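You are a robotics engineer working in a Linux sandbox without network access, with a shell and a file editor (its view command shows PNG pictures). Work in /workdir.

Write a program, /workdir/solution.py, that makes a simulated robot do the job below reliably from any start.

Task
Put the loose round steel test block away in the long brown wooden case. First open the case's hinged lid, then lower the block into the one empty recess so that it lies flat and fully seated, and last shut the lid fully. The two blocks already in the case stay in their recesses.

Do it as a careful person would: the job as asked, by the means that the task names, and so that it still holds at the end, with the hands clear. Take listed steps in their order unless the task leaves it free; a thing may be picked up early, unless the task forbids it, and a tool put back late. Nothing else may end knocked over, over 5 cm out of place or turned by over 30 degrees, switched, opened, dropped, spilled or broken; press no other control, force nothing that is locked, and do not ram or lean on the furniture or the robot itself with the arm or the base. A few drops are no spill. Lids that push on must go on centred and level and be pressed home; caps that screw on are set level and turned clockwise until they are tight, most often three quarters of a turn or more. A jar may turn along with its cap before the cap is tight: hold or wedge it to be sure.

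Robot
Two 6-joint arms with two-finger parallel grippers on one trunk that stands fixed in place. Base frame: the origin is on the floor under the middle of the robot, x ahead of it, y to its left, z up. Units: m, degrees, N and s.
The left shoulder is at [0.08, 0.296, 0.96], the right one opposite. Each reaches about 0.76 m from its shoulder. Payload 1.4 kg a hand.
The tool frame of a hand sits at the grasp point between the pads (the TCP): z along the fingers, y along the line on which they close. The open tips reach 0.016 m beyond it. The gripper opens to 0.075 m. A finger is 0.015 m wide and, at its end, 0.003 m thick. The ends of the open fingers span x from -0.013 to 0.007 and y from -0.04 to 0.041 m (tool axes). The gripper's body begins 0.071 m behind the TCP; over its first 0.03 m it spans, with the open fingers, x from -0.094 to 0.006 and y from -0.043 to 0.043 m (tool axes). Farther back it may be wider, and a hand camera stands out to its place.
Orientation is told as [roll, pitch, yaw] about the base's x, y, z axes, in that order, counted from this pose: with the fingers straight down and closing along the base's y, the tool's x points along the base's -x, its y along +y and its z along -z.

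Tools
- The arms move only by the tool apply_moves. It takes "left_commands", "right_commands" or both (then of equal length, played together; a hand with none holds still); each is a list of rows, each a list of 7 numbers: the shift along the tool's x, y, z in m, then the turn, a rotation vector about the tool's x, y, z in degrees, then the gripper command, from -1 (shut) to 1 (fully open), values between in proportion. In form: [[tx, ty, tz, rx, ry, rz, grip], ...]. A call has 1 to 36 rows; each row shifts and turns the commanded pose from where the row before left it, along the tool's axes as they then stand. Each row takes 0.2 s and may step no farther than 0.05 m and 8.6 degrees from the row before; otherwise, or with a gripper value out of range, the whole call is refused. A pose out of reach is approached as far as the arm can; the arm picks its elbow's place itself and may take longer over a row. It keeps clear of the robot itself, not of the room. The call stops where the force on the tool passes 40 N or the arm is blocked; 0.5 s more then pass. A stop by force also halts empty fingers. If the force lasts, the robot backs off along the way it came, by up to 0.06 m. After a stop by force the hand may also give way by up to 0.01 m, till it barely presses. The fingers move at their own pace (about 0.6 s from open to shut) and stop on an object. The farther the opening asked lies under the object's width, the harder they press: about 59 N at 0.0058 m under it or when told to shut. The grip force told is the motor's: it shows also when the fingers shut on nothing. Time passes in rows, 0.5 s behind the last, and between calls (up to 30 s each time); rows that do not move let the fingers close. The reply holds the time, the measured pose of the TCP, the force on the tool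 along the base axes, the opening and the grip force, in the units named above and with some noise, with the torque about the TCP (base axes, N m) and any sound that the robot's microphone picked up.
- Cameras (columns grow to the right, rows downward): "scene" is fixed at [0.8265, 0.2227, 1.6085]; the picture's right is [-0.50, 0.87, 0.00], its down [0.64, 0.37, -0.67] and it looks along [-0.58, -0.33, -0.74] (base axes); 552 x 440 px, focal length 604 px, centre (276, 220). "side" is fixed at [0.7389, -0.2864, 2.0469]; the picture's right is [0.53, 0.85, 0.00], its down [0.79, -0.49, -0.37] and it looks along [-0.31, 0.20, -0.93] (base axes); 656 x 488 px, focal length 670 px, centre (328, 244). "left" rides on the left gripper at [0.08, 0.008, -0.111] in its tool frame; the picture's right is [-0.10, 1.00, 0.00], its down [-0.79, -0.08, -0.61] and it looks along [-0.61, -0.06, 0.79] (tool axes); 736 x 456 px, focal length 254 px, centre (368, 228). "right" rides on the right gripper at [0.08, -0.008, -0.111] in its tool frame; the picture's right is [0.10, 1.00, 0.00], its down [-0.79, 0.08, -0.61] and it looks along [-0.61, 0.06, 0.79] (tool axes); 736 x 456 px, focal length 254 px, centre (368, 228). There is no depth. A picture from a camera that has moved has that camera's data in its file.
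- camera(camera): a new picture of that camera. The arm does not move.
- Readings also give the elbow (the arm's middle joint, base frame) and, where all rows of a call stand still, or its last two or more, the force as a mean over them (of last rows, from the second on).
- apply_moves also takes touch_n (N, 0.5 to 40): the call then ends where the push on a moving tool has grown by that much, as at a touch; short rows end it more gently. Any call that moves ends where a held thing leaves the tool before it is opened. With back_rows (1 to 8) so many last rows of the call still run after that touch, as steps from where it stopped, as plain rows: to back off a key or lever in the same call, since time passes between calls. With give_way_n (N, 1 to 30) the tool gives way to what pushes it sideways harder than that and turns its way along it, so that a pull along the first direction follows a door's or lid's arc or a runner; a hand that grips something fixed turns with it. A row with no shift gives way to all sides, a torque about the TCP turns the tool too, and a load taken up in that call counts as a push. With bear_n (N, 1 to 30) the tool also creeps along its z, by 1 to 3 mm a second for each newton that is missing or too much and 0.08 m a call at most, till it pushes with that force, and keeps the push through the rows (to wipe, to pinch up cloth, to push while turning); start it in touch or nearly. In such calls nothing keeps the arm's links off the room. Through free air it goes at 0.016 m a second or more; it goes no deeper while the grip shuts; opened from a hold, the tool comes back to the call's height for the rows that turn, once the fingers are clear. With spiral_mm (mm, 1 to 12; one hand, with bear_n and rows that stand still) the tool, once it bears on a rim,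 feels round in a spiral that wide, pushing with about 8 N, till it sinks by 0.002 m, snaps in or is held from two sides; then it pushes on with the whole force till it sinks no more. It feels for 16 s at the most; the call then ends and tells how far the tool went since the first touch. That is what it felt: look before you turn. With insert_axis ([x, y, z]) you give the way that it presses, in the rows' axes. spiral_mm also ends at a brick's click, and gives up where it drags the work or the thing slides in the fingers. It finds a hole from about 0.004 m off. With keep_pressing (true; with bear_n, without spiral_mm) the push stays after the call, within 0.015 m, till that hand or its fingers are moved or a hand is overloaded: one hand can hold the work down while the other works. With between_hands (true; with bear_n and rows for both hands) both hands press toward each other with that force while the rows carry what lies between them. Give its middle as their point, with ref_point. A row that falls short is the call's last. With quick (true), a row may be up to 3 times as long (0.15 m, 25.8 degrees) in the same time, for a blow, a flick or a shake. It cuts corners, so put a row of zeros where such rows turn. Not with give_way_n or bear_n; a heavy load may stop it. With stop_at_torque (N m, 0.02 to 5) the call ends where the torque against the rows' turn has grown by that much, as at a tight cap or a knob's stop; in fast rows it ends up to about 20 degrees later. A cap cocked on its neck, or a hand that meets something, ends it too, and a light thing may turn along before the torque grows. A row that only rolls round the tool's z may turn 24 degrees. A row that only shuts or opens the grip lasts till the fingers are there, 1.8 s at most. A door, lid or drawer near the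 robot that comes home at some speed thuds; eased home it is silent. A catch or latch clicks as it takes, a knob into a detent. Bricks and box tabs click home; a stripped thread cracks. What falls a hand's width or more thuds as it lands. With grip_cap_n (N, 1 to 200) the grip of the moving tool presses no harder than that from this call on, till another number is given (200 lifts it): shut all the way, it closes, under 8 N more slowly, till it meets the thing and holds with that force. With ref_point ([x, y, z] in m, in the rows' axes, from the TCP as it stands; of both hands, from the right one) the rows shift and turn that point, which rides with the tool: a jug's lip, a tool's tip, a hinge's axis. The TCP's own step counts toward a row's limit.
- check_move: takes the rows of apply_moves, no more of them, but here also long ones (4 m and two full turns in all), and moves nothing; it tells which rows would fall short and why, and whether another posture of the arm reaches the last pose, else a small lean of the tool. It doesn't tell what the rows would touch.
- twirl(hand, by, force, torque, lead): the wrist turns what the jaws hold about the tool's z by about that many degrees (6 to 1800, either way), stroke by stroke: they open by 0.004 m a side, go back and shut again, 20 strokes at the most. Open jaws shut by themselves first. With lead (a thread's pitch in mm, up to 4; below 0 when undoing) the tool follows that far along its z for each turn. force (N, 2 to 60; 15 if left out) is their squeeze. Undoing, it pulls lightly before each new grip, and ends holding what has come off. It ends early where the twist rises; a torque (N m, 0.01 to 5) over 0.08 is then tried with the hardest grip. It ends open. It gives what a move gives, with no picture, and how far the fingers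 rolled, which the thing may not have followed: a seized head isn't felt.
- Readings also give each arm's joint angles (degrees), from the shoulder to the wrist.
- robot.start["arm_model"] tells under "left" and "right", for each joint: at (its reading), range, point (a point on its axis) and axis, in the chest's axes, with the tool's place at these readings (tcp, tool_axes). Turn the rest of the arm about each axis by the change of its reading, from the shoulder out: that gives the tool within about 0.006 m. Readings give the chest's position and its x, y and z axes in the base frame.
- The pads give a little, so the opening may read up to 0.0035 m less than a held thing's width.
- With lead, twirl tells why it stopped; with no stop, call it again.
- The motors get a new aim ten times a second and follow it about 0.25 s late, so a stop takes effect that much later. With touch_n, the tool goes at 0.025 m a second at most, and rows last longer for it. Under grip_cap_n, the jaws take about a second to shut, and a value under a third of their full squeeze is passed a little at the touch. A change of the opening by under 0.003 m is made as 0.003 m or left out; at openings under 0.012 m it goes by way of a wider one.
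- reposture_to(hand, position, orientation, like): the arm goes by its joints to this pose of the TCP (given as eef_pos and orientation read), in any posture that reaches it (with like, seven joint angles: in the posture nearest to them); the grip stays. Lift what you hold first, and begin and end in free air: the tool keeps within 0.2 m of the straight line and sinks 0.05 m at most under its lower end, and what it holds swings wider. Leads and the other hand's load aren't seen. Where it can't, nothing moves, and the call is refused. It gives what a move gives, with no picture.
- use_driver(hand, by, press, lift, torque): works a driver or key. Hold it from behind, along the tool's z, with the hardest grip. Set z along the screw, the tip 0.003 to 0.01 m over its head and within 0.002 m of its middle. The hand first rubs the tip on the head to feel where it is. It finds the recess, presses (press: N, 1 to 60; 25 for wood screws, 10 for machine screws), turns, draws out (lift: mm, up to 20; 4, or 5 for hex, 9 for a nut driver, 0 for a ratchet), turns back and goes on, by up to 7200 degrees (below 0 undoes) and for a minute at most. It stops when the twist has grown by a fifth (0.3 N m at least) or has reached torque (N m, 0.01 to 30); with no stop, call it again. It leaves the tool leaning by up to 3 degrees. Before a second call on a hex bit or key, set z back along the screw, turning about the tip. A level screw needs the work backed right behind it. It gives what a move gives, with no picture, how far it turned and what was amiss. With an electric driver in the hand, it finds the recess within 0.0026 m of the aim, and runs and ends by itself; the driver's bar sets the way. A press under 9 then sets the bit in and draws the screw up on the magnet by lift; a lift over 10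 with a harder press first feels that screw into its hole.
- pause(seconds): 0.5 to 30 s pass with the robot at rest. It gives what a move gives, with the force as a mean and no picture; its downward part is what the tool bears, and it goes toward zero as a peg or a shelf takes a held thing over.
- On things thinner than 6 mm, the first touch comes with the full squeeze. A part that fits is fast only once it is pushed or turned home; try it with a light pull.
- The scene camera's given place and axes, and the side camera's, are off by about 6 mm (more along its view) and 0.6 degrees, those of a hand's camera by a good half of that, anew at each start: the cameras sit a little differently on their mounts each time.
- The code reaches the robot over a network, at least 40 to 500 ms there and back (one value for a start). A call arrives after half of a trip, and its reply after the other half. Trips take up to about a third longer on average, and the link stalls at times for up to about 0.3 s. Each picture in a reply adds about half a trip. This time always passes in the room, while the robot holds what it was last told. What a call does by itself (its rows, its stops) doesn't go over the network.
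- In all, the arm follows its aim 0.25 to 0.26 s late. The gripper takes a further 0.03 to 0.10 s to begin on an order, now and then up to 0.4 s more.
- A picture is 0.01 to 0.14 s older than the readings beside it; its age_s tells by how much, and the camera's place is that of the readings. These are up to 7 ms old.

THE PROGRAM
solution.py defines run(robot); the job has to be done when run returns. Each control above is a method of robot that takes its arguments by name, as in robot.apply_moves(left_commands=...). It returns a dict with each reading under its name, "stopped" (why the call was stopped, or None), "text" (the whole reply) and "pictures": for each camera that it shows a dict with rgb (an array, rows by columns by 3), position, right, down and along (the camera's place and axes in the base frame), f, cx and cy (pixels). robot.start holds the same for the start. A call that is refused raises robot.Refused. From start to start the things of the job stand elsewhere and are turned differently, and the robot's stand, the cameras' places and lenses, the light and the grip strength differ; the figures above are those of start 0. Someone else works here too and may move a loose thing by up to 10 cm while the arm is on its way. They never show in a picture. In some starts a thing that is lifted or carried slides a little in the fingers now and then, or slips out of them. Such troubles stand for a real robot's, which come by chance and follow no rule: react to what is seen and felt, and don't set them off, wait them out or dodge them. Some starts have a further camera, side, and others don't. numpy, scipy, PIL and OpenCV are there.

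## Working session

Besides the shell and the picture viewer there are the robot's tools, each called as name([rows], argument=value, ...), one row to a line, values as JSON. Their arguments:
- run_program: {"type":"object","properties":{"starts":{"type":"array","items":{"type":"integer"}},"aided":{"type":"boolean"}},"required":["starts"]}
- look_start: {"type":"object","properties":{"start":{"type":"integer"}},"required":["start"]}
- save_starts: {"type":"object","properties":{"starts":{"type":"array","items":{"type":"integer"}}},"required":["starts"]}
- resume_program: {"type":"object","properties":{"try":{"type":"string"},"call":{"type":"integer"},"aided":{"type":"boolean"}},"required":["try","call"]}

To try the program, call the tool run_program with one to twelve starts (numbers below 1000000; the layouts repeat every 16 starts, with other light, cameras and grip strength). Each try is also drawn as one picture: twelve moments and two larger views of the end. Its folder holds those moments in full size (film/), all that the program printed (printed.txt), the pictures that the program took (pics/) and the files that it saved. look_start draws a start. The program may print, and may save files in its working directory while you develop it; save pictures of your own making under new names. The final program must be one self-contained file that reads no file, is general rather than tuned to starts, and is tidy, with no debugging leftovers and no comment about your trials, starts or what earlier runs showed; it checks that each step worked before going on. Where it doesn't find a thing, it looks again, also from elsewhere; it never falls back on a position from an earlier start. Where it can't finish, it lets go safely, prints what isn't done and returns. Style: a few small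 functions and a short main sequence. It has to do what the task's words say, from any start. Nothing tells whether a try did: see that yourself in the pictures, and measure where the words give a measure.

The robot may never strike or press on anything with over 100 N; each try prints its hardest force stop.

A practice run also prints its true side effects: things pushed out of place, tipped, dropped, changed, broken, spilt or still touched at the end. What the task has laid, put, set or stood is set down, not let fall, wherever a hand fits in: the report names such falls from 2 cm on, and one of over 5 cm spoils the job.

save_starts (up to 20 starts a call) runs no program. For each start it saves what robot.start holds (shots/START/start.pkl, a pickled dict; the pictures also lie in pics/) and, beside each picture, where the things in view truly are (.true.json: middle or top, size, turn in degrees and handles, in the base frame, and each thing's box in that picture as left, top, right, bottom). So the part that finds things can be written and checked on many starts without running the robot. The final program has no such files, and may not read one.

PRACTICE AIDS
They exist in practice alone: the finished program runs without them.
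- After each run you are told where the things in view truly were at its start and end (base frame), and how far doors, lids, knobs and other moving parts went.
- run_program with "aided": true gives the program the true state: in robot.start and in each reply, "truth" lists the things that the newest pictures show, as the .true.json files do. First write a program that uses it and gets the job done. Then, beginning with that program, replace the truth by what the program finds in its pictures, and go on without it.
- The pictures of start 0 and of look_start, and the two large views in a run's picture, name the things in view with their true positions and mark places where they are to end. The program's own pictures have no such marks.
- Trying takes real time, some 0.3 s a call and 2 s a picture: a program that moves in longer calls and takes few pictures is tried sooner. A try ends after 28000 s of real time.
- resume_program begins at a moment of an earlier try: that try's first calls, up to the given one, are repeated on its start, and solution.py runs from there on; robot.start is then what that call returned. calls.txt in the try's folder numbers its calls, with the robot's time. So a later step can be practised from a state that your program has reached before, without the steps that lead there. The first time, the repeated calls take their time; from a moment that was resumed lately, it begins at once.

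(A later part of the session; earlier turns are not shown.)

```bash
cd /workdir/src; ls; wc -l p[0-9]_*.py; diff <(cat p[0-9]_*.py) bak/final1.py; cp bak/final1.py ../solution.py
```

```text
bak
brief.py
build.sh
common.py
data.py
dbg.py
endpics.py
fits.py
ft0.py
ft1.py
ft2.py
hook1.py
hook2.py
hook3.py
hook4.py
new_rest.py
o1.txt
o2.txt
old_p2.txt
oldfit.py
oldfit2.py
p0_head.py
p1_chain.py
p2_find.py
p3_fit.py
p4_arm.py
p5_plan.py
p6_job.py
rep.py
t_ang.py
t_angles.py
t_balls.py
t_blk.py
t_blk2.py
t_block.py
t_block2.py
t_brass.py
t_carry.py
t_cart.py
t_case.py
t_conv0.py
t_conv1.py
t_conv2.py
t_conv3.py
t_conv4.py
t_conv5.py
t_conv6.py
t_conv7.py
t_conv8.py
t_cy.py
t_find.py
t_fing.py
t_fit.py
t_fp.py
t_held.py
t_hist.py
t_home.py
t_hue.py
t_insp.py
t_insp_collect.py
t_lag.py
t_lag2.py
t_lev.py
t_lev2.py
t_m.py
t_m2.py
t_p10.py
t_pinch.py
t_plan.py
t_plan2.py
t_plan3.py
t_plan4.py
t_play.py
t_reach.py
t_reach2.py
t_rec.py
t_rng.py
t_s10.py
t_s10b.py
t_s10c.py
t_slips.py
t_st.py
t_stat.py
t_sv.py
t_sv2.py
t_sw.py
t_tab.py
t_tabsize.py
t_tester.py
t_tester2.py
t_tester3.py
t_tester4.py
t_tester5.py
t_tester6.py
t_track.py
t_ts.py
t_v.py
t_v2.py
t_w.py
t_w2.py
t_wood.py
t_x.py
unused.py
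x_collect.py
x_swing.py
zoom.py
  136 p0_head.py
   81 p1_chain.py
  164 p2_find.py
  114 p3_fit.py
  118 p4_arm.py
  102 p5_plan.py
  309 p6_job.py
 1024 total
729c729
<         self.misses = []  # places where the block seemed to be but could not be taken
---
>         self.misses = []  # places where a hand went for the block in vain
1005d1004
<         bench.misses.append(bench.block[:3, 3])
```

```bash
cd /workdir/src; cat p0_*.py p1_*.py p2_*.py
```

```text
"""Open the wooden case, seat the loose test block in it and shut the lid.

Poses are 4x4 matrices; lengths are in metres and angles in degrees. The case's frame
lies on the bench under its middle, with x along the case and y toward the hinge.
"""
from collections import namedtuple
from contextlib import suppress
from functools import partial

import cv2
import numpy as np
from numpy.linalg import inv, norm
from scipy.spatial import ConvexHull
from scipy.spatial.transform import Rotation

BENCH = 0.8
UP = np.array([0.0, 0.0, 1.0])
RANDOM = np.random.default_rng(0)

# The case and the block.
BASE = np.array([[-0.125, -0.048, 0.0], [0.125, 0.048, 0.016]])
LID = np.array([[-0.125, -0.048, 0.016], [0.125, 0.048, 0.0325]])
WALLS = np.array([[-0.122, -0.045, -1.0], [0.122, 0.045, 1.0]])
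LABEL = np.array([[-0.06, -0.015, 0.0324], [0.06, 0.015, 0.0325]])
HINGE = np.array([0.0, 0.049, 0.016])
TAB = np.array([0.0, -0.055, 0.022])
TAB_WIDTH, OPEN = 0.03, 105.0
ABOUT = np.diag([-1.0, -1.0, 1.0, 1.0])  # half a turn on the bench
ON_TAB = np.array([[x, y, 0.022] for x in np.linspace(-0.012, 0.012, 5) for y in (-0.05, -0.054, -0.058)])
ON_HINGES = np.array([[x, 0.05, 0.016] for x in (-0.081, -0.069, 0.069, 0.081)])
RESTS = (0.0, 7.0, 74.0, 78.0, 82.0, 86.0, 90.0, OPEN)  # shut, propped on a block, held by friction, at the stop
RECESSES = np.array([[0.0, 0.0, 0.007], [-0.075, 0.0, 0.007], [0.075, 0.0, 0.007]])
RADIUS, FACE, THICK = 0.032, 0.0315, 0.012

# Boxes round the bench and the hardness tester (from its lever's pivot), the robot's trunk and a parked arm.
TABLE = ([-0.2, -0.66, 0.0], [1.0, 1.0, BENCH])
LEVER = np.linspace([0.0, -0.03, 0.9], [-0.065, -0.03, 1.012], 6)
TESTER = [([-0.178, 0, 0.8], [0.36, 0.23, 0.95]), ([0.07, 0, 0.8], [0.36, 0.23, 1.5]),
          ([-0.13, -0.01, 1.24], [0.36, 0.23, 1.5]), ([-0.16, 0.017, 0.9], [0.04, 0.213, 1.012]),
          ([-0.163, 0.103, 1.0], [-0.139, 0.127, 1.085]), ([-0.1, 0.077, 1.0], [-0.024, 0.153, 1.3]),
          TABLE, *zip(LEVER - 0.014, LEVER + 0.014)]
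TRUNK = [([-0.1, -0.45, 0.0], [0.145, 0.45, 0.89]), ([-0.08, -0.04, 0.8], [0.0, 0.04, 2.0])]
PARKED = ([-0.25, -0.09, -0.14], [0.14, 0.09, 0.4])

# The hand, in the tool's axes.
SPAN, RELEASE = 0.075, 0.072
PAD, TIP = np.array([-0.001, 0.0, 0.009]), np.array([0.0, 0.0, 0.015])
FINGERTIP = np.array([[-0.013, 0, 0.005], [-0.008, 0, 0.016], [0.007, 0, 0.016], [0.007, 0, 0.002]])
DOWN = np.diag([-1.0, 1.0, -1.0])
FINGER = [(0.0143, -0.004, 0.003), (-0.0035, -0.022, 0.006), (-0.046, -0.07, 0.027), (-0.06, -0.094, 0.027)]
PALM = np.array([[-0.094, -0.045, -0.11], [0.01, 0.045, -0.05]])
PLAY = np.array([0.16, 0.78, 0.42, 0.38, 0.27, 0.25])  # half the dead band that friction gives each joint

# Places to look from, heights of approach, the ease that a route should keep, and full certainty of the hinge's side.
VANTAGES = np.array([[0.33, 0.03, 1.03], [0.33, -0.2, 1.03]])
HOVER, LIFT, NEAR = 0.06, 0.04, 0.018
ROOMY, SURE = 0.4, 10.0

# How far a pose may be off, along and about the base's axes, before and after a first close look.
ROUGH = np.array([0.012, 0.012, 0.006, 2.5, 2.5, 3.5])
FINE = np.array([0.004, 0.004, 0.004, 1.2, 1.2, 1.2])


class Trouble(Exception):
    """A step cannot be done as things stand."""


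# ---------------------------------------------------------------- geometry

def unit(v):
    return v / norm(v, axis=-1, keepdims=True)


def dot(a, b):
    return np.sum(a * b, axis=-1)


def vector(*parts):
    """Vectors from their components, which are broadcast against each other."""
    return np.stack(np.broadcast_arrays(*parts), -1).astype(float)


def grid(*axes):
    """All combinations of the values, one to a row."""
    return vector(*np.ix_(*axes)).reshape(-1, len(axes))


def spin(rotvec):
    flat = Rotation.from_rotvec(np.reshape(rotvec, (-1, 3)), degrees=True).as_matrix()
    return flat.reshape(np.shape(rotvec) + (3,))


def rotvec(T):
    return Rotation.from_matrix(T[:3, :3]).as_rotvec(degrees=True)


def turn(x=0.0, y=0.0, z=0.0):
    return spin(vector(0, 0, z)) @ spin(vector(0, y, 0)) @ spin(vector(x, 0, 0))


def frame(R=np.eye(3), at=np.zeros(3), anchor=np.zeros(3)):
    """The pose with axes R whose own point `anchor` lies at `at`."""
    origin = at - np.einsum('...ij,...j', R, anchor)
    T = np.tile(np.eye(4), origin.shape[:-1] + (1, 1)) if origin.ndim > 1 else np.eye(4)
    T[..., :3, :3], T[..., :3, 3] = R, origin
    return T


def apply(T, points):
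    points = np.asarray(points, float)
    moved = np.atleast_2d(points) @ np.swapaxes(T[..., :3, :3], -1, -2) + T[..., None, :3, 3]
    return moved[..., 0, :] if points.ndim == 1 else moved


def raised(T, height):
    return frame(at=height * UP) @ T


def ring(radius, height, count):
    return apply(frame(turn(z=np.arange(count) * 360 / count)), [radius, 0, height])


def on_bench(x, y, yaw=0.0, height=BENCH):
    return frame(turn(z=yaw), vector(x, y, height))


def lid_frame(angle):
    return frame(turn(x=-np.asarray(angle)), HINGE, HINGE)


def box_distance(T, box, points):
    """How far the points lie outside a box with pose T; negative inside it."""
    low, high = np.asarray(box)
    beyond = np.abs(apply(inv(T), points) - (low + high) / 2) - (high - low) / 2
    return norm(np.maximum(beyond, 0), axis=-1) + np.minimum(beyond.max(-1), 0)


# ---------------------------------------------------------------- the arms

class Chain:
    """Closed-form kinematics and the outer shape of one arm."""

    def __init__(self, start, side):
        model, used = start['arm_model'][side], [0, 1, 3, 4, 5, 6]
        chest = frame(np.array(start['chest axes']).T, np.array(start['chest position']))
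        self.at = np.array(model['at'])[used]
        self.low, self.high = np.array(model['range'])[used].T
        self.point = P = apply(chest, np.array(model['point'])[used])
        self.axis = A = unit(np.array(model['axis'])[used] @ chest[:3, :3].T)
        self.rest = chest @ frame(spin(rotvec(np.array(model['tool_axes']).T)), np.array(model['tcp']))
        wrist, ahead = P[5] + A[5] * dot(P[4] - P[5], A[5]), np.cross(A[1], UP)
        self.wrist = apply(inv(self.rest), wrist)
        self.shoulder = dot(P[1] - P[0], ahead)
        self.upper, self.fore = norm(P[2] - P[1]), norm(P[3] - P[2])
        self.neck = np.array([A[4], np.cross(A[4], A[1])]) @ (P[3] - wrist) * np.sign(A[4] @ ahead)
        self.sign = np.sign([A[0][2], 1, 1, 1, A[4] @ ahead, -A[5] @ self.rest[:3, 2]])
        self.zero = self.posture(self.rest)[0]

    def posture(self, T):
        """Raw joint angles for tool poses T, and points along the arm."""
        wrist, x, z = apply(T, self.wrist), T[..., :3, 0], T[..., :3, 2]
        ahead = unit((wrist - self.point[0]) * [1, 1, 0])
        across = np.cross(UP, ahead)
        roll = unit(np.cross(z, across))
        knuckle = wrist + self.neck[0] * roll + self.neck[1] * np.cross(roll, across)
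        shoulder = np.r_[self.point[0, :2], self.point[1, 2]] + self.shoulder * ahead

        def dip(v):
            return np.arctan2(-v[..., 2], dot(v, ahead))

        span = norm(knuckle - shoulder, axis=-1)
        bend = (span ** 2 + self.upper ** 2 - self.fore ** 2) / (2 * span * self.upper)
        lift = dip(knuckle - shoulder) - np.arccos(np.clip(bend, -1, 1))
        elbow = shoulder + self.upper * (np.cos(lift)[..., None] * ahead - np.sin(lift)[..., None] * UP)
        fore = dip(knuckle - elbow)
        raw = vector(np.arctan2(ahead[..., 1], ahead[..., 0]), lift, fore - lift, dip(roll) - fore,
                     np.arcsin(np.clip(dot(z, across), -1, 1)),
                     np.arctan2(dot(np.cross(roll, x), z), -dot(roll, x)))
        points = [*np.linspace(elbow, knuckle, 6), knuckle + 0.05 * roll, wrist + 0.04 * roll, wrist + 0.07 * roll]
        return np.degrees(raw), np.stack(points, -2)

    def joints(self, T):
        q = self.at + self.sign * (self.posture(T)[0] - self.zero)
        middle = (self.low + self.high) / 2
        return middle + (q - middle + 180) % 360 - 180

    def pose(self, q):
        T = np.eye(4)
        for axis, point, angle in zip(self.axis, self.point, (q - self.at).T):
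            T = T @ frame(spin(np.multiply.outer(angle, axis)), point, point)
        return T @ self.rest

    def balls(self, T, opening):
        """Centres and radii of balls that fill the hand and forearm."""
        finger = [(0.003, -0.004, 0.001), (-0.02, -0.004, 0.001), (0, -0.014, 0.006), (-0.028, -0.014, 0.006),
                  (-0.004, -0.029, 0.01), (-0.04, -0.029, 0.01)]
        finger += [(x, -0.049, 0.015) for x in (-0.009, -0.044, -0.079)]
        hand = [(x, side * (opening / 2 + r), z, r) for x, z, r in finger for side in (-1, 1)]
        hand += [(x, y, -0.072, 0.017) for x, y in grid([-0.009, -0.044, -0.079], [-0.03, 0, 0.03])]
        hand += [(-0.044, 0, z, 0.031) for z in (-0.11, -0.14, -0.17)]
        hand = np.array(hand + [(0.085, 0, -0.116, 0.02), (0.05, 0, -0.112, 0.012), (0.015, 0, -0.11, 0.012)])
        arm = self.posture(T)[1]
        return np.concatenate([apply(T, hand[:, :3]), arm], -2), np.r_[hand[:, 3], np.full(arm.shape[-2], 0.038)]

    def ease(self, T, boxes, opening=SPAN, passing=False):
        """How freely poses T can be taken: 0 at a contact or a joint's limit, 1 with room to spare."""
        centres, radii = self.balls(T, opening)
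        pad = apply(T, PAD)[..., None, :]
        if passing:
            centres, radii = np.concatenate([centres, pad + ring(0.024, -0.003, 6)], -2), np.r_[radii, [0.012] * 6]
        wanted = np.clip(0.15 * norm(centres - pad, axis=-1), 0.025 * passing, 0.025)
        q = self.joints(T)
        bend = np.abs(self.posture(T)[0][..., 2])
        ease = np.minimum(np.minimum(q - self.low, self.high - q).min(-1) / 8, (bend - 12) / 25)
        for place, box in boxes:
            ease = np.minimum(ease, ((box_distance(place, box, centres) - radii) / wanted).min(-1))
        return ease

# ---------------------------------------------------------------- finding things

View = namedtuple('View', 'rgb pose focal centre')


def view_of(picture):
    axes = np.array([picture['right'], picture['down'], picture['along']]).T
    return View(np.float32(picture['rgb']), frame(axes, np.array(picture['position'])), picture['f'],
                np.array([picture['cx'], picture['cy']]) - 0.5)


def project(view, points):
    local = apply(inv(view.pose), points)
    return view.focal * local[..., :2] / np.maximum(local[..., 2:], 1e-3) + view.centre


def sample(image, pixels):
    """The image's values at the pixels; NaN outside it."""
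    flat = np.float32(np.clip(pixels, -9, 9999)).reshape(-1, pixels.shape[-2], 2)
    values = cv2.remap(np.float32(image), flat, None, cv2.INTER_LINEAR, borderValue=(np.nan,) * 4)
    return values.reshape(pixels.shape[:-1] + image.shape[2:])


def colours(view, blur=0.8):
    return cv2.GaussianBlur(view.rgb, (0, 0), blur) + 4


def wooden(view):
    """Where the picture shows brown within the robot's reach."""
    red, green, blue = colours(view).transpose(2, 0, 1)
    rows, columns = np.indices(red.shape)
    eye = view.pose[:3, 3]
    rays = vector(columns - view.centre[0], rows - view.centre[1], view.focal) @ view.pose[:3, :3].T
    reach = norm(eye[:2] + rays[..., :2] * (BENCH + 0.08 - eye[2]) / np.minimum(rays[..., 2:], -1), axis=-1)
    brown = (red - green > 0.06 * red) & (green - blue > np.maximum(0.15 * green, 0.4 * (red - green)))
    return np.uint8(brown & (reach < 0.95))


def average(values):
    return np.nan_to_num(values).mean(-1)


def ramp(values, low, high):
    return np.clip((values - low) / (high - low), 0, 1)


def rater(views, images, probes, judge):
    """Rates places (x, y, yaw) by what `judge` makes of each image's values at the probes."""
    def rate(places):
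        points = apply(on_bench(*np.transpose(places)), probes)
        return np.array([judge(sample(image, project(view, points))) for view, image in zip(views, images)])
    return rate


def search(rate, places, steps):
    """The x, y and yaw that rate best, and their rating in the picture that shows them best."""
    around = np.unique(grid(*[[-1, 0, 1]] * 3) * steps, axis=0)
    for shrink in (2, 3, 5, 8, 15, 15):
        scores = np.hstack([rate(some) for some in np.array_split(places, len(places) // 4000 + 1)])
        order = np.argsort(scores.sum(0))[-8:]
        best, places = places[order[-1]], (places[order, None] + around / shrink).reshape(-1, 3)
    return best, scores[:, order[-1]].max()


def find_tester(fixed, moving):
    """The tester's frame, from the edges of the light bench and the tester's black parts."""
    front, right = grid([-0.19], np.linspace(-0.62, -0.02, 18), [0]), grid(np.linspace(-0.16, 0.2, 9), [-0.65], [0])
    gaps = np.c_[0.012, 0.025, 0.045].T
    inward = np.concatenate([gaps * [1, 0, 0]] * 6 + [gaps * [0, 1, 0]] * 3)
    pairs = [np.r_[front, right][:, None] + np.stack([inward, -inward], 1)]
    for black, gap in [(LEVER[-1], 0.024)] * 2 + [([-0.062, 0.115, 1.08], 0.035), ([-0.151, 0.115, 1.05], 0.02)]:
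        pairs.append(black + np.stack([ring(gap, -BENCH, 6), ring(0.005, -BENCH, 6)], 1))
    probes = np.concatenate(pairs).transpose(1, 0, 2).reshape(-1, 3)

    def judge(values):
        light, dark = np.split(values, 2, -1)
        edge = np.clip((light - dark) / (light + dark) / 0.15, -1, 1) * ramp(np.maximum(light, dark), 0.55, 0.75)
        spot = ramp(light, 0.25, 0.55) - ramp(dark, 0.25, 0.55)
        return average(np.where(np.arange(light.shape[-1]) < len(inward), edge, spot))

    places = grid(np.arange(0.4, 1.0, 0.02), np.arange(0.0, 0.6, 0.02), np.arange(-60, 61, 3))
    robot = grid([0.1], [-0.45, 0, 0.45], [0.5])
    places = places[box_distance(on_bench(*places.T, height=0), TABLE, robot).min(1) > 0]
    for views in (fixed + moving, fixed):
        reds = [colours(view, 1.5)[..., 0] for view in views]
        rate = rater(views, [red / np.percentile(red, 85) for red in reds], probes, judge)
        place, score = search(rate, places, [0.02, 0.02, 2])
        places = place + grid(*[np.arange(-3, 4)] * 3) * [0.008, 0.008, 1]
    if score < 0.15:
        raise Trouble('the bench and the tester are not to be seen')
    return on_bench(*place, height=0)


def wood_overlap(view, wood, angle, places):
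    """How well the wood of the case, drawn at each place, covers the wood in the picture."""
    cases, lid = on_bench(*places.T), lid_frame(angle)
    parts = [(grid(*BASE.T), 1), *((recess + ring(RADIUS, THICK, 10), 0) for recess in RECESSES),
             (apply(lid, grid(*LID.T)), 1), (apply(lid, grid(*LABEL.T)), 0)]
    corners = [np.int32(np.clip(project(view, apply(cases, points)), -999, 1999) * 16) for points, _ in parts]
    label_shows = apply(inv(cases @ lid), view.pose[:3, 3])[:, 2] > LID[1, 2]
    scores = []
    for i in range(len(places)):
        drawn = np.zeros_like(wood)
        for pixels, (_, shade) in zip(corners, parts if label_shows[i] else parts[:-1]):
            cv2.fillConvexPoly(drawn, cv2.convexHull(pixels[i]), shade, shift=4)
        scores.append(2 * cv2.countNonZero(drawn & wood) - cv2.countNonZero(drawn))
    return np.array(scores) / max(wood.sum(), 2000)


def find_case(views):
    """The case's frame, its lid's angle, the rating, and the views shifted so that each shows the case just there."""
    places = grid(np.arange(0.25, 0.85, 0.025), np.arange(-0.45, 0.45, 0.025), np.arange(0, 360, 20))
    woods = [wooden(view) for view in views]
    near_wood = rater(views, woods, ring(0.04, 0.02, 8), average)(places).sum(0)
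    places, found = places[np.argsort(near_wood)[-1200:]], []
    for angle in (0.0, 82.0, OPEN):
        rates = [partial(wood_overlap, view, wood, angle) for view, wood in zip(views, woods)]
        place, _ = search(lambda some: [rate(some) for rate in rates], places, [0.025, 0.025, 20])
        own, scores = zip(*(search(lambda some: [rate(some)], place[None], [0.025, 0.025, 6]) for rate in rates))
        found.append((sum(scores), angle, on_bench(*place), own, scores))
    _, angle, case, own, scores = max(found, key=lambda item: item[0])
    views = [view._replace(pose=case @ inv(on_bench(*place)) @ view.pose) if score > 0.3 else view
             for view, place, score in zip(views, own, scores)]
    return case, angle, max(scores), views


def brass(view, case, probes):
    red, green, blue = colours(view).transpose(2, 0, 1)
    yellow = np.clip((green - blue - np.abs(red - green)) / green, 0, 0.3)
    return average(sample(yellow, project(view, apply(case, probes))))


def right_way_round(views, case):
    """How much better the brass of the shut case's tab and hinges fits this frame than the opposite one."""
    probes = np.r_[ON_TAB, ON_HINGES]
    return sum(brass(view, case, probes) - brass(view, case @ ABOUT, probes) for view in views)


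def roundness(values):
    """High where the probes of `find_block` lie round a disc's rim, but not inside the magnifier's black ring."""
    face, within, rim, without, collar, beyond, before, after = np.moveaxis(values.reshape(len(values), 8, -1, 3), 1, 0)
    edge = np.ptp([within, rim, without], axis=0).max(-1) - np.abs(before - after).max(-1)
    black = ((np.minimum(face, beyond) - collar)[..., 1] > 0.3) & (collar[..., 0] - collar[..., 2] < 0.22)
    red, green, _ = np.moveaxis(face - beyond, -1, 0)
    apart = ramp(np.abs(red - green) + 0.15 * np.abs(green), 0, 0.06)
    wood = face[..., 0] - face[..., 2] > 0.35
    return average(ramp(edge, 0.02, 0.08) * ~black) * (1 - average(black)) * np.sqrt(average(apart * (1 - 0.7 * wood)))


def find_block(views, feet, doubt):
    """The block's frame and its rating, among the given places of its foot, less the doubt about each."""
    rings = [ring(radius, THICK, 24) for radius in (0.024, 0.029, FACE, 0.034, 0.04, 0.05)]
    probes = np.concatenate(rings + [rings[2] @ turn(z=by) for by in (-4.5, 4.5)])
    rate = rater(views, [np.log(colours(view, 0.7)) for view in views], probes, roundness)
    scores = np.hstack([rate(some) for some in np.array_split(np.insert(feet, 2, 0, axis=1), 30)])
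    scores = scores.max(0) + 0.15 * (np.median(scores, 0) - scores.max(0)) - doubt
    return frame(at=feet[scores.argmax()]), scores.max()


def find_recess(views, case):
    """The recess that looks least like holding a block."""
    nearby = grid(*[np.linspace(-0.006, 0.006, 7)] * 2, [0])
    return min(RECESSES, key=lambda recess: find_block(views, apply(case, recess + nearby), 0)[1])
```

```bash
cd /workdir/src; cat p3_*.py p4_*.py p5_*.py
```

```text
# ---------------------------------------------------------------- fitting outlines

def rounded(box, bevel):
    """Corner points of a box with rounded edges."""
    directions = unit(np.delete(grid(*[[-1, 0, 1]] * 3), 13, 0))
    return (grid(*(box + [[bevel], [-bevel]]).T)[:, None] + bevel * directions).reshape(-1, 3)


def finger_parts(opening, sections, margin=0.0):
    """Both fingers between the given cross-sections (z, front edge's x, thickness)."""
    return [np.concatenate([grid([front - margin, 0.006 + margin], [-margin, thick + margin], [z + margin])
                            for z, front, thick in sections]) * [1, side, 1] + [0, side * opening / 2, 0]
            for side in (-1, 1)]


def outline(eye, parts, screens, marks=()):
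    """Place, direction and outward normal of points on the outline of convex parts, and of marks, unless hidden."""
    cones, edges = [], list(marks)
    for corners in [*parts, *screens]:
        hull = ConvexHull(np.r_[[eye], corners])
        sides = (hull.simplices == 0).any(1)
        cones.append(hull.equations[sides])
        ends = hull.points[np.sort(hull.simplices[sides])[:, 1:]] if len(cones) <= len(parts) else []
        for (a, b), plane in zip(ends, cones[-1]):
            count = round(norm(unit(a - eye) - unit(b - eye)) / 0.012)
            edges += [(a + (b - a) * (i + 0.5) / count, unit(b - a), plane[:3]) for i in range(count)]
    edges = np.reshape(edges, (-1, 3, 3))
    for planes in cones:
        edges = edges[(edges[:, 0] @ planes[:, :3].T + planes[:, 3]).max(1) > -1e-6]
    return edges


def case_outline(angle, eye, screens):
    lid = lid_frame(angle)
    edges = outline(eye, [rounded(BASE, 0.0025), apply(lid, rounded(LID, 0.0025))], screens)
    if apply(inv(lid), eye)[2] > LID[1, 2] + 0.03:
        edges = np.r_[edges, outline(eye, [apply(lid, grid(*LABEL.T))], screens) * [[1], [1], [-1]]]
    return edges


def block_outline(eye, screens):
    out = ring(1, 0, 96)
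    return outline(eye, [], screens, np.stack([FACE * out + THICK * UP, np.cross(UP, out), out], 1))


def woodiness(view):
    red, green, blue = colours(view).transpose(2, 0, 1)
    return np.minimum(red - green, green - blue + 15) / 8


def edge_strength(image, pixels, normals):
    step = np.nan_to_num(sample(image, pixels - normals) - sample(image, pixels + normals))
    return step if image.ndim == 2 else norm(step, axis=-1)


def pixel_outline(view, shape, T, screens):
    """Points of the shape's outline that the picture shows: in its own frame, as pixels, and their normals there."""
    edges = shape(apply(inv(T), view.pose[:3, 3]), [apply(inv(T), part) for part in screens])
    pixels, along, out = (project(view, apply(T, edges[:, 0] + 1e-3 * d)) for d in (0, edges[:, 1], edges[:, 2]))
    normals = unit(along - pixels + 1e-9)[:, ::-1] * [1, -1]
    normals *= np.sign(dot(normals, out - pixels))[:, None]
    seen = ((pixels > 3) & (pixels < np.array(view.rgb.shape[1::-1]) - 4)).all(1)
    return edges[seen, 0], pixels[seen], normals[seen]


def nudged(view, T, change):
    """T shifted, and turned about a point near the fingertips."""
    pivot = apply(view.pose, [0, 0, 0.14])
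    return frame(spin(change[..., 3:]), pivot + change[..., :3], pivot) @ T


def snap(view, image, shape, guess, slack, screens, change, reach):
    """Draws the outline of the nudged guess onto the nearest edges; returns the pose and the share found."""
    for width in [*np.geomspace(reach, 3, 5), 3]:
        points, pixels, normals = pixel_outline(view, shape, nudged(view, guess, change), screens)
        if len(points) < 20:
            return guess, 0.0
        steps = np.arange(-width, width + 0.1, 0.5)
        strength = edge_strength(image, pixels[:, None] + steps[:, None] * normals[:, None], normals[:, None])
        best = (strength * np.exp(-2 * (steps / width) ** 2)).argmax(1)[:, None]
        peak = np.take_along_axis(strength, best, 1)
        crest = np.maximum(strength - 0.6 * peak, 1e-9) * (np.abs(steps - steps[best]) <= 2)
        found = dot(pixels, normals) + crest @ steps / crest.sum(1)
        for _ in range(3):
            poses = nudged(view, guess, change + np.eye(7, 6, -1) * slack / 100)
            now, *nearby = dot(project(view, apply(poses, points)), normals)
            J = (nearby - now) * 100
            weight = (peak[:, 0] > 0.7) / (1 + (5 * (found - now) / width) ** 2) ** 2 / (0.5 * width) ** 2
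            pull = J * weight @ (found - now) - change / slack
            change = change + slack * np.linalg.solve(J * weight @ J.T + np.eye(6), pull)
    share = np.mean(np.clip(peak[:, 0] - 0.3, 0, 1) * (np.abs(found - now) < 1.3))
    return nudged(view, guess, change), share - 0.03 * max(norm(change / slack) - 3, 0) ** 2


def fit(view, image, shape, guess, slack, screens=()):
    """Moves a shape from the guessed pose till its outline lies on the image's edges.

    `slack` says how far the guess may be off along and about each axis.
    Returns the pose and the share of the outline that was found."""
    points, pixels, normals = pixel_outline(view, shape, guess, screens)
    if len(points) < 20:
        return guess, 0.0
    some, reach = slice(0, None, len(points) // 70 + 1), max(2, np.ptp(pixels, axis=0).max() / 60)
    across, starts = np.linspace(-2.8, 2.8, 29), []
    for others in RANDOM.normal(0, 1.1, (80, 4, 1)):
        changes = grid(across, across, *others)
        pixels = project(view, apply(nudged(view, guess, changes * slack), points[some]))
        support = np.clip(edge_strength(image, pixels, reach * normals[some]), -2, 3).mean(1)
        support = support - 0.01 * dot(changes, changes)
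        starts.append((support.max(), changes[support.argmax()] * slack))
    starts.sort(key=lambda start: start[0])
    ends = [snap(view, image, shape, guess, slack, screens, change, 4 * reach) for _, change in starts[-10:]]
    return max(ends, key=lambda end: end[1])

class Arm(Chain):
    """One arm and its camera. Poses are true ones: what the camera shows corrects the motors' readings."""

    def __init__(self, robot, side):
        super().__init__(robot.start, side)
        self.robot, self.side, self.grip, self.mishaps = robot, side, 1.0, 0
        self.update(robot.start)
        self.way = np.zeros(6)
        self.forget()
        view = view_of(robot.start['pictures'][side])
        self.lens, self.lens_errors = inv(self.read) @ view.pose, []
        self.calibrate(view)
        self.home = frame(DOWN, np.r_[self.point[0, :2] + [0.14, 0], 0.99])

    def update(self, reply):
        self.read = frame(turn(*reply[self.side + '_orientation']) @ DOWN, np.array(reply[self.side + '_eef_pos']))
        self.width = reply[self.side + '_grip_width']

    def forget(self):
        """Drops the camera's corrections, which hold only near where they were made."""
        self.aim, self.shift, self.twist = self.read, np.zeros(3), np.eye(3)

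    def tool(self):
        return frame(self.twist @ self.read[:3, :3], self.read[:3, 3] + self.shift)

    def joints_for(self, T):
        return self.joints(frame(self.twist.T @ T[..., :3, :3], T[..., :3, 3] - self.shift))

    def send(self, rows, **options):
        for first in range(0, len(rows), 36):
            reply = self.robot.apply_moves(**{self.side + '_commands': rows[first:first + 36]}, **options)
            self.update(reply)
            if reply['stopped']:
                self.aim = self.read
                self.mishaps += 'left the tool' not in reply['stopped']
                raise Trouble(reply['stopped'])
            if 'out of reach' in reply['text']:
                self.aim = self.read if np.any(rows[0][:6]) else frame(self.read[:3, :3], self.aim[:3, 3])
                return

    def sag(self):
        """How far the joints hang behind their aim, beyond their dead band."""
        return np.clip(self.joints(self.aim) - self.joints(self.read) - PLAY * self.way, -5, 5)

    def drive(self, goals, stride, sag=None):
        """Runs the joints through the goals, allowing for their sag and for the dead band wherever one turns round."""
        q, sag, aims = self.joints(self.read), self.sag() if sag is None else sag, []
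        for goal in goals:
            moves = np.abs(goal - q) > 0.08
            self.way = np.where(moves, np.sign(goal - q), self.way)
            before, q = q, np.where(moves, goal, q)
            aims += [before + sag + PLAY * self.way, q + sag + PLAY * self.way]
        rows = []
        for aim in self.pose(np.clip(aims, self.low + 0.5, self.high - 0.5)):
            step = inv(self.aim) @ aim
            count = int(np.ceil(max(norm(step[:3, 3]) / stride, norm(rotvec(step)) / 7) - 0.01))
            for i in range(count):
                part = rotvec(step) / count
                rows.append([*map(float, np.r_[spin(-i * part) @ step[:3, 3] / count, part]), self.grip])
            self.aim = aim if count else self.aim
        self.send(rows)

    def move(self, goal, within=0.0015):
        """A short straight move, repeated till the readings show the goal; an empty hand does not insist at a touch."""
        free, insist = self.sag(), 5 if self.holds_block() else 0.6
        for _ in range(4):
            step = inv(self.tool()) @ goal
            if norm(apply(step, PAD) - PAD) < within and norm(rotvec(step)) < 1.5:
                break
            shares = np.linspace(0, 1, int(norm(step[:3, 3]) / 0.02) + 2)[1:, None]
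            way = self.tool() @ frame(spin(shares * rotvec(step)), shares * step[:3, 3])
            self.drive(self.joints_for(way), 0.012, np.clip(self.sag(), free - insist, free + insist))

    def check_at(self, goal, within):
        if norm(apply(self.tool(), PAD) - apply(goal, PAD)) > within:
            self.mishaps += 1
            raise Trouble(f'the {self.side} hand did not get there')

    def sweep(self, goal):
        """A move that is straight in the joints."""
        q = self.joints(self.read)
        self.drive(np.linspace(q, goal, int(np.abs(goal - q).max() / 4) + 2)[1:], 0.035)

    def open(self, opening, force=200):
        self.grip = 2 * opening / SPAN - 1
        self.send([[0, 0, 0, 0, 0, 0, self.grip]], grip_cap_n=force)

    def holds_block(self):
        return self.grip < 0 and abs(self.width - 2 * RADIUS) < 0.006

    def calibrate(self, view):
        """Measures how the camera sits on its mount from where the fingertips show."""
        view = view._replace(pose=self.lens)
        tips, rest = finger_parts(self.width, FINGER[:2]), finger_parts(self.width, FINGER[1:], 0.0003)
        darkness = -np.log(colours(view)[..., 0]) / 0.15
        T, share = fit(view, darkness, lambda eye, _: outline(eye, tips, rest), np.eye(4), np.repeat([0.005, 0.3], 3))
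        if share > 0.85:
            self.lens_errors.append(apply(T, PAD) - PAD)

    def look(self):
        view = view_of(self.robot.camera(camera=self.side)['pictures'][self.side])
        if self.grip > 0 and len(self.lens_errors) < 5:
            self.calibrate(view)
        error = np.median(self.lens_errors, 0) if self.lens_errors else np.zeros(3)
        return view._replace(pose=self.tool() @ frame(at=-error) @ self.lens)

    def screens(self):
        """What hides things from the hand's camera."""
        parts = finger_parts(self.width, FINGER[:2], 0.002) + finger_parts(self.width, FINGER[1:], 0.002)
        block = apply(self.tool(), PAD) + np.r_[ring(0.035, -0.013, 16), ring(0.035, 0.006, 16)]
        return [apply(self.tool(), part) for part in [*parts, grid(*PALM.T)]] + [block] * self.holds_block()

    def correct(self, known, seen):
        """Corrects the readings so that a thing seen at one pose comes to lie at its known pose."""
        tool = known @ inv(seen) @ self.tool()
        self.shift, self.twist = tool[:3, 3] - self.read[:3, 3], tool[:3, :3] @ self.read[:3, :3].T

# ---------------------------------------------------------------- planning

def plan_route(arm, goal, boxes):
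    """Poses from here to the goal and their ease: the joints' straight way, bowed by random trials."""
    line = arm.pose(np.linspace(arm.joints(arm.tool()), arm.joints(goal), 25))
    waves = np.sin(np.pi * np.outer(np.linspace(0, 1, 25), [1, 2, 3])) / [1, 2, 3]
    bow = np.zeros((1, 3, 3))
    for size in np.geomspace(0.1, 0.005, 16):
        bows = np.r_[bow, bow + RANDOM.normal(0, size, (24, 3, 3))]
        routes = frame(at=waves @ bows) @ line
        ease = arm.ease(routes, boxes, passing=True)
        best = (np.exp(-4 * ease).mean(1) + 0.3 * norm(bows, axis=(1, 2))).argmin()
        bow = bows[best, None]
    return routes[best], ease[best]


def pinch(angle, gap, flip, tilt, skew):
    """Poses in the case's frame that hold the lid's tab by its ends, or stand `gap` off; and how well they hold it.

    The tab turns between the very tips of the fingers, whose corners have to clear the lid's front."""
    lid, attack = lid_frame(angle), np.radians(tilt + angle)
    R = spin(np.expand_dims(skew, -1) * lid[..., :3, 1]) @ turn(x=tilt) @ turn(z=90 + flip) @ DOWN
    inward = np.einsum('...ij,...i', R, lid[..., :3, 1])
    out = np.minimum(TAB[1], LID[0, 1] - 0.001 - (inward @ (FINGERTIP - TIP).T).max(-1))
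    stagger = TAB_WIDTH / 2 * np.sin(np.radians(np.abs(skew)))
    at = apply(lid, vector(0, out, TAB[2] - stagger * np.cos(attack))[..., None, :])[..., 0, :]
    hold = np.minimum(2 - np.abs(stagger * np.sin(attack)) / 0.004, (out + 0.064) / 0.004)
    near = np.minimum(gap, NEAR)
    return frame(R, at + vector(0, -0.6 * near, near), TIP + vector(0, 0, gap - near)), np.where(gap > 0, 2, hold)


def plan_swing(bench, arm, end):
    """The roomiest stations (arguments of `pinch`) for swinging the lid to that angle, with their cost and ease."""
    case, boxes = bench.case, bench.boxes(arm)
    angles, gaps = np.pad(np.linspace(bench.angle, end, 12), 2, 'edge'), np.r_[HOVER, NEAR, np.zeros(12), NEAR, HOVER]
    styles = grid([0, 180], np.arange(-90, 91, 5), np.arange(-30, 31, 6))
    T, hold = pinch(angles, gaps, *styles.T[..., None])
    ease = np.minimum(hold, arm.ease(case @ T, boxes + [(case, BASE), (case @ lid_frame(angles), LID)], 0.045))
    twist = np.interp(styles[:, 1:2] + angles, [0, 50, 140, 155, 185], [0.2, 0, 0, 0.06, 0.5])
    twist += np.abs(styles) @ [[1e-4], [0], [1 / 150]]
    costs = np.exp(np.where(gaps == HOVER, 1, 0) - 3 * ease) + 1000 * (ease < 0.1) + twist * (gaps == 0)
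    change = np.abs(styles[:, None] - styles)
    jumps = change ** 2 @ [0, 2e-4, 6e-4] + 1e6 * (change > [0, 15, 6]).any(-1)
    total, routes = costs[:, 0], np.arange(len(styles))[:, None]
    for cost in costs.T[1:]:
        before = (total + jumps).argmin(1)
        total, routes = (total + jumps).min(1) + cost, np.c_[routes[before], np.arange(len(styles))]
    route = routes[total.argmin()]
    return total.min() + 2 * arm.mishaps, np.c_[angles, gaps, styles[route]], ease[route, np.arange(len(route))].min()


def arc(stations):
    """Poses that carry the tab through the stations: to just short of the open lid's stop, or slowly right home."""
    angles = stations[:, 0]
    if angles[-1]:
        steps = np.r_[angles[0] + 4:90:4.5, 90:100]
    else:
        steps = np.r_[angles[0] - 4:14:-4.5, min(angles[0], 14):4:-1, 4:-4:-0.4]
    rising = stations[np.argsort(angles)].T
    return pinch(steps, *(np.interp(steps, rising[0], column) for column in rising[1:]))[0]


def best_grasps(bench, arm, feet, angle):
    """For each tilt of the hand and each place where the block may stand: the roomiest grasp and its ease."""
    tilts, headings = np.array([0, 10, 20, 30, 35, 40, 45, 50])[:, None, None], np.arange(0, 360, 10)
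    height = 0.0015 + 0.01 * np.sin(np.radians(tilts + 45))
    T = frame(turn(y=-tilts, z=headings) @ DOWN, feet[:, None] + height[..., None] * UP, PAD)
    boxes = bench.boxes(arm, angle)
    tips = apply(inv(bench.case) @ T, PAD + grid([-0.007, 0.007], [-0.039, 0.039], [0]))
    gaps = [norm((tips - recess)[..., :2], axis=-1) - RADIUS for recess in bench.taken()]
    gap = np.min([np.abs(box_distance(np.eye(4), WALLS, tips)) - 0.003, *gaps], axis=(0, -1))
    sight = np.linspace(apply(raised(T, LIFT), arm.lens[:3, 3]), apply(T, PAD), 12)
    in_sight = box_distance(bench.case @ lid_frame(angle), LID, sight).min(0) / 0.02 - 0.5
    ease = np.min([arm.ease(T, boxes, 0.07), arm.ease(raised(T, LIFT), boxes), 0.2 + gap / 0.008, in_sight], axis=0)
    best = ease.argmax(2)[..., None]
    return np.take_along_axis(T, best[..., None, None], 2)[:, :, 0], np.minimum(ease.max(2), 1) - tilts[..., 0] / 500


Carry = namedtuple('Carry', 'ease arm pick place goal')


def plan_carries(bench, foot, goals, angle):
    """For each goal, the roomiest way to carry the block there from `foot`, level, with the lid at that angle."""
    options = []
    for arm in bench.arms:
        for T, ease in zip(*best_grasps(bench, arm, np.r_[[foot], goals], angle)):
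            options.append([Carry(min(ease[0], ease[i]) - 0.1 * arm.mishaps, arm, T[0], T[i], goal)
                            for i, goal in enumerate(goals, 1)])
    return [max(ways, key=lambda way: way.ease) for ways in zip(*options)]


def plan_carry(bench, angle):
    """The block's next trip, with the lid at that angle: into the recess, or to a spot from which that is easier."""
    foot, recess = bench.block[:3, 3], apply(bench.case, bench.recess)
    ways = plan_carries(bench, foot, [recess], OPEN) if angle else []
    if not ways or ways[0].ease < 0.5:
        spots = bench.spots(0.04, 0.06)
        spots = spots[(box_distance(bench.case, BASE, spots) > 0.07) & (norm(spots - foot, axis=1) > 0.04)]
        spots = spots[np.argsort(norm(spots - foot, axis=1))[:48:2]]
        for there, onward in zip(plan_carries(bench, foot, spots, angle), plan_carries(bench, recess, spots, OPEN)):
            ways.append(there._replace(ease=min(there.ease, onward.ease) - 0.1 - 0.5 * norm(there.goal - foot)))
    return max(ways, key=lambda way: way.ease)
```

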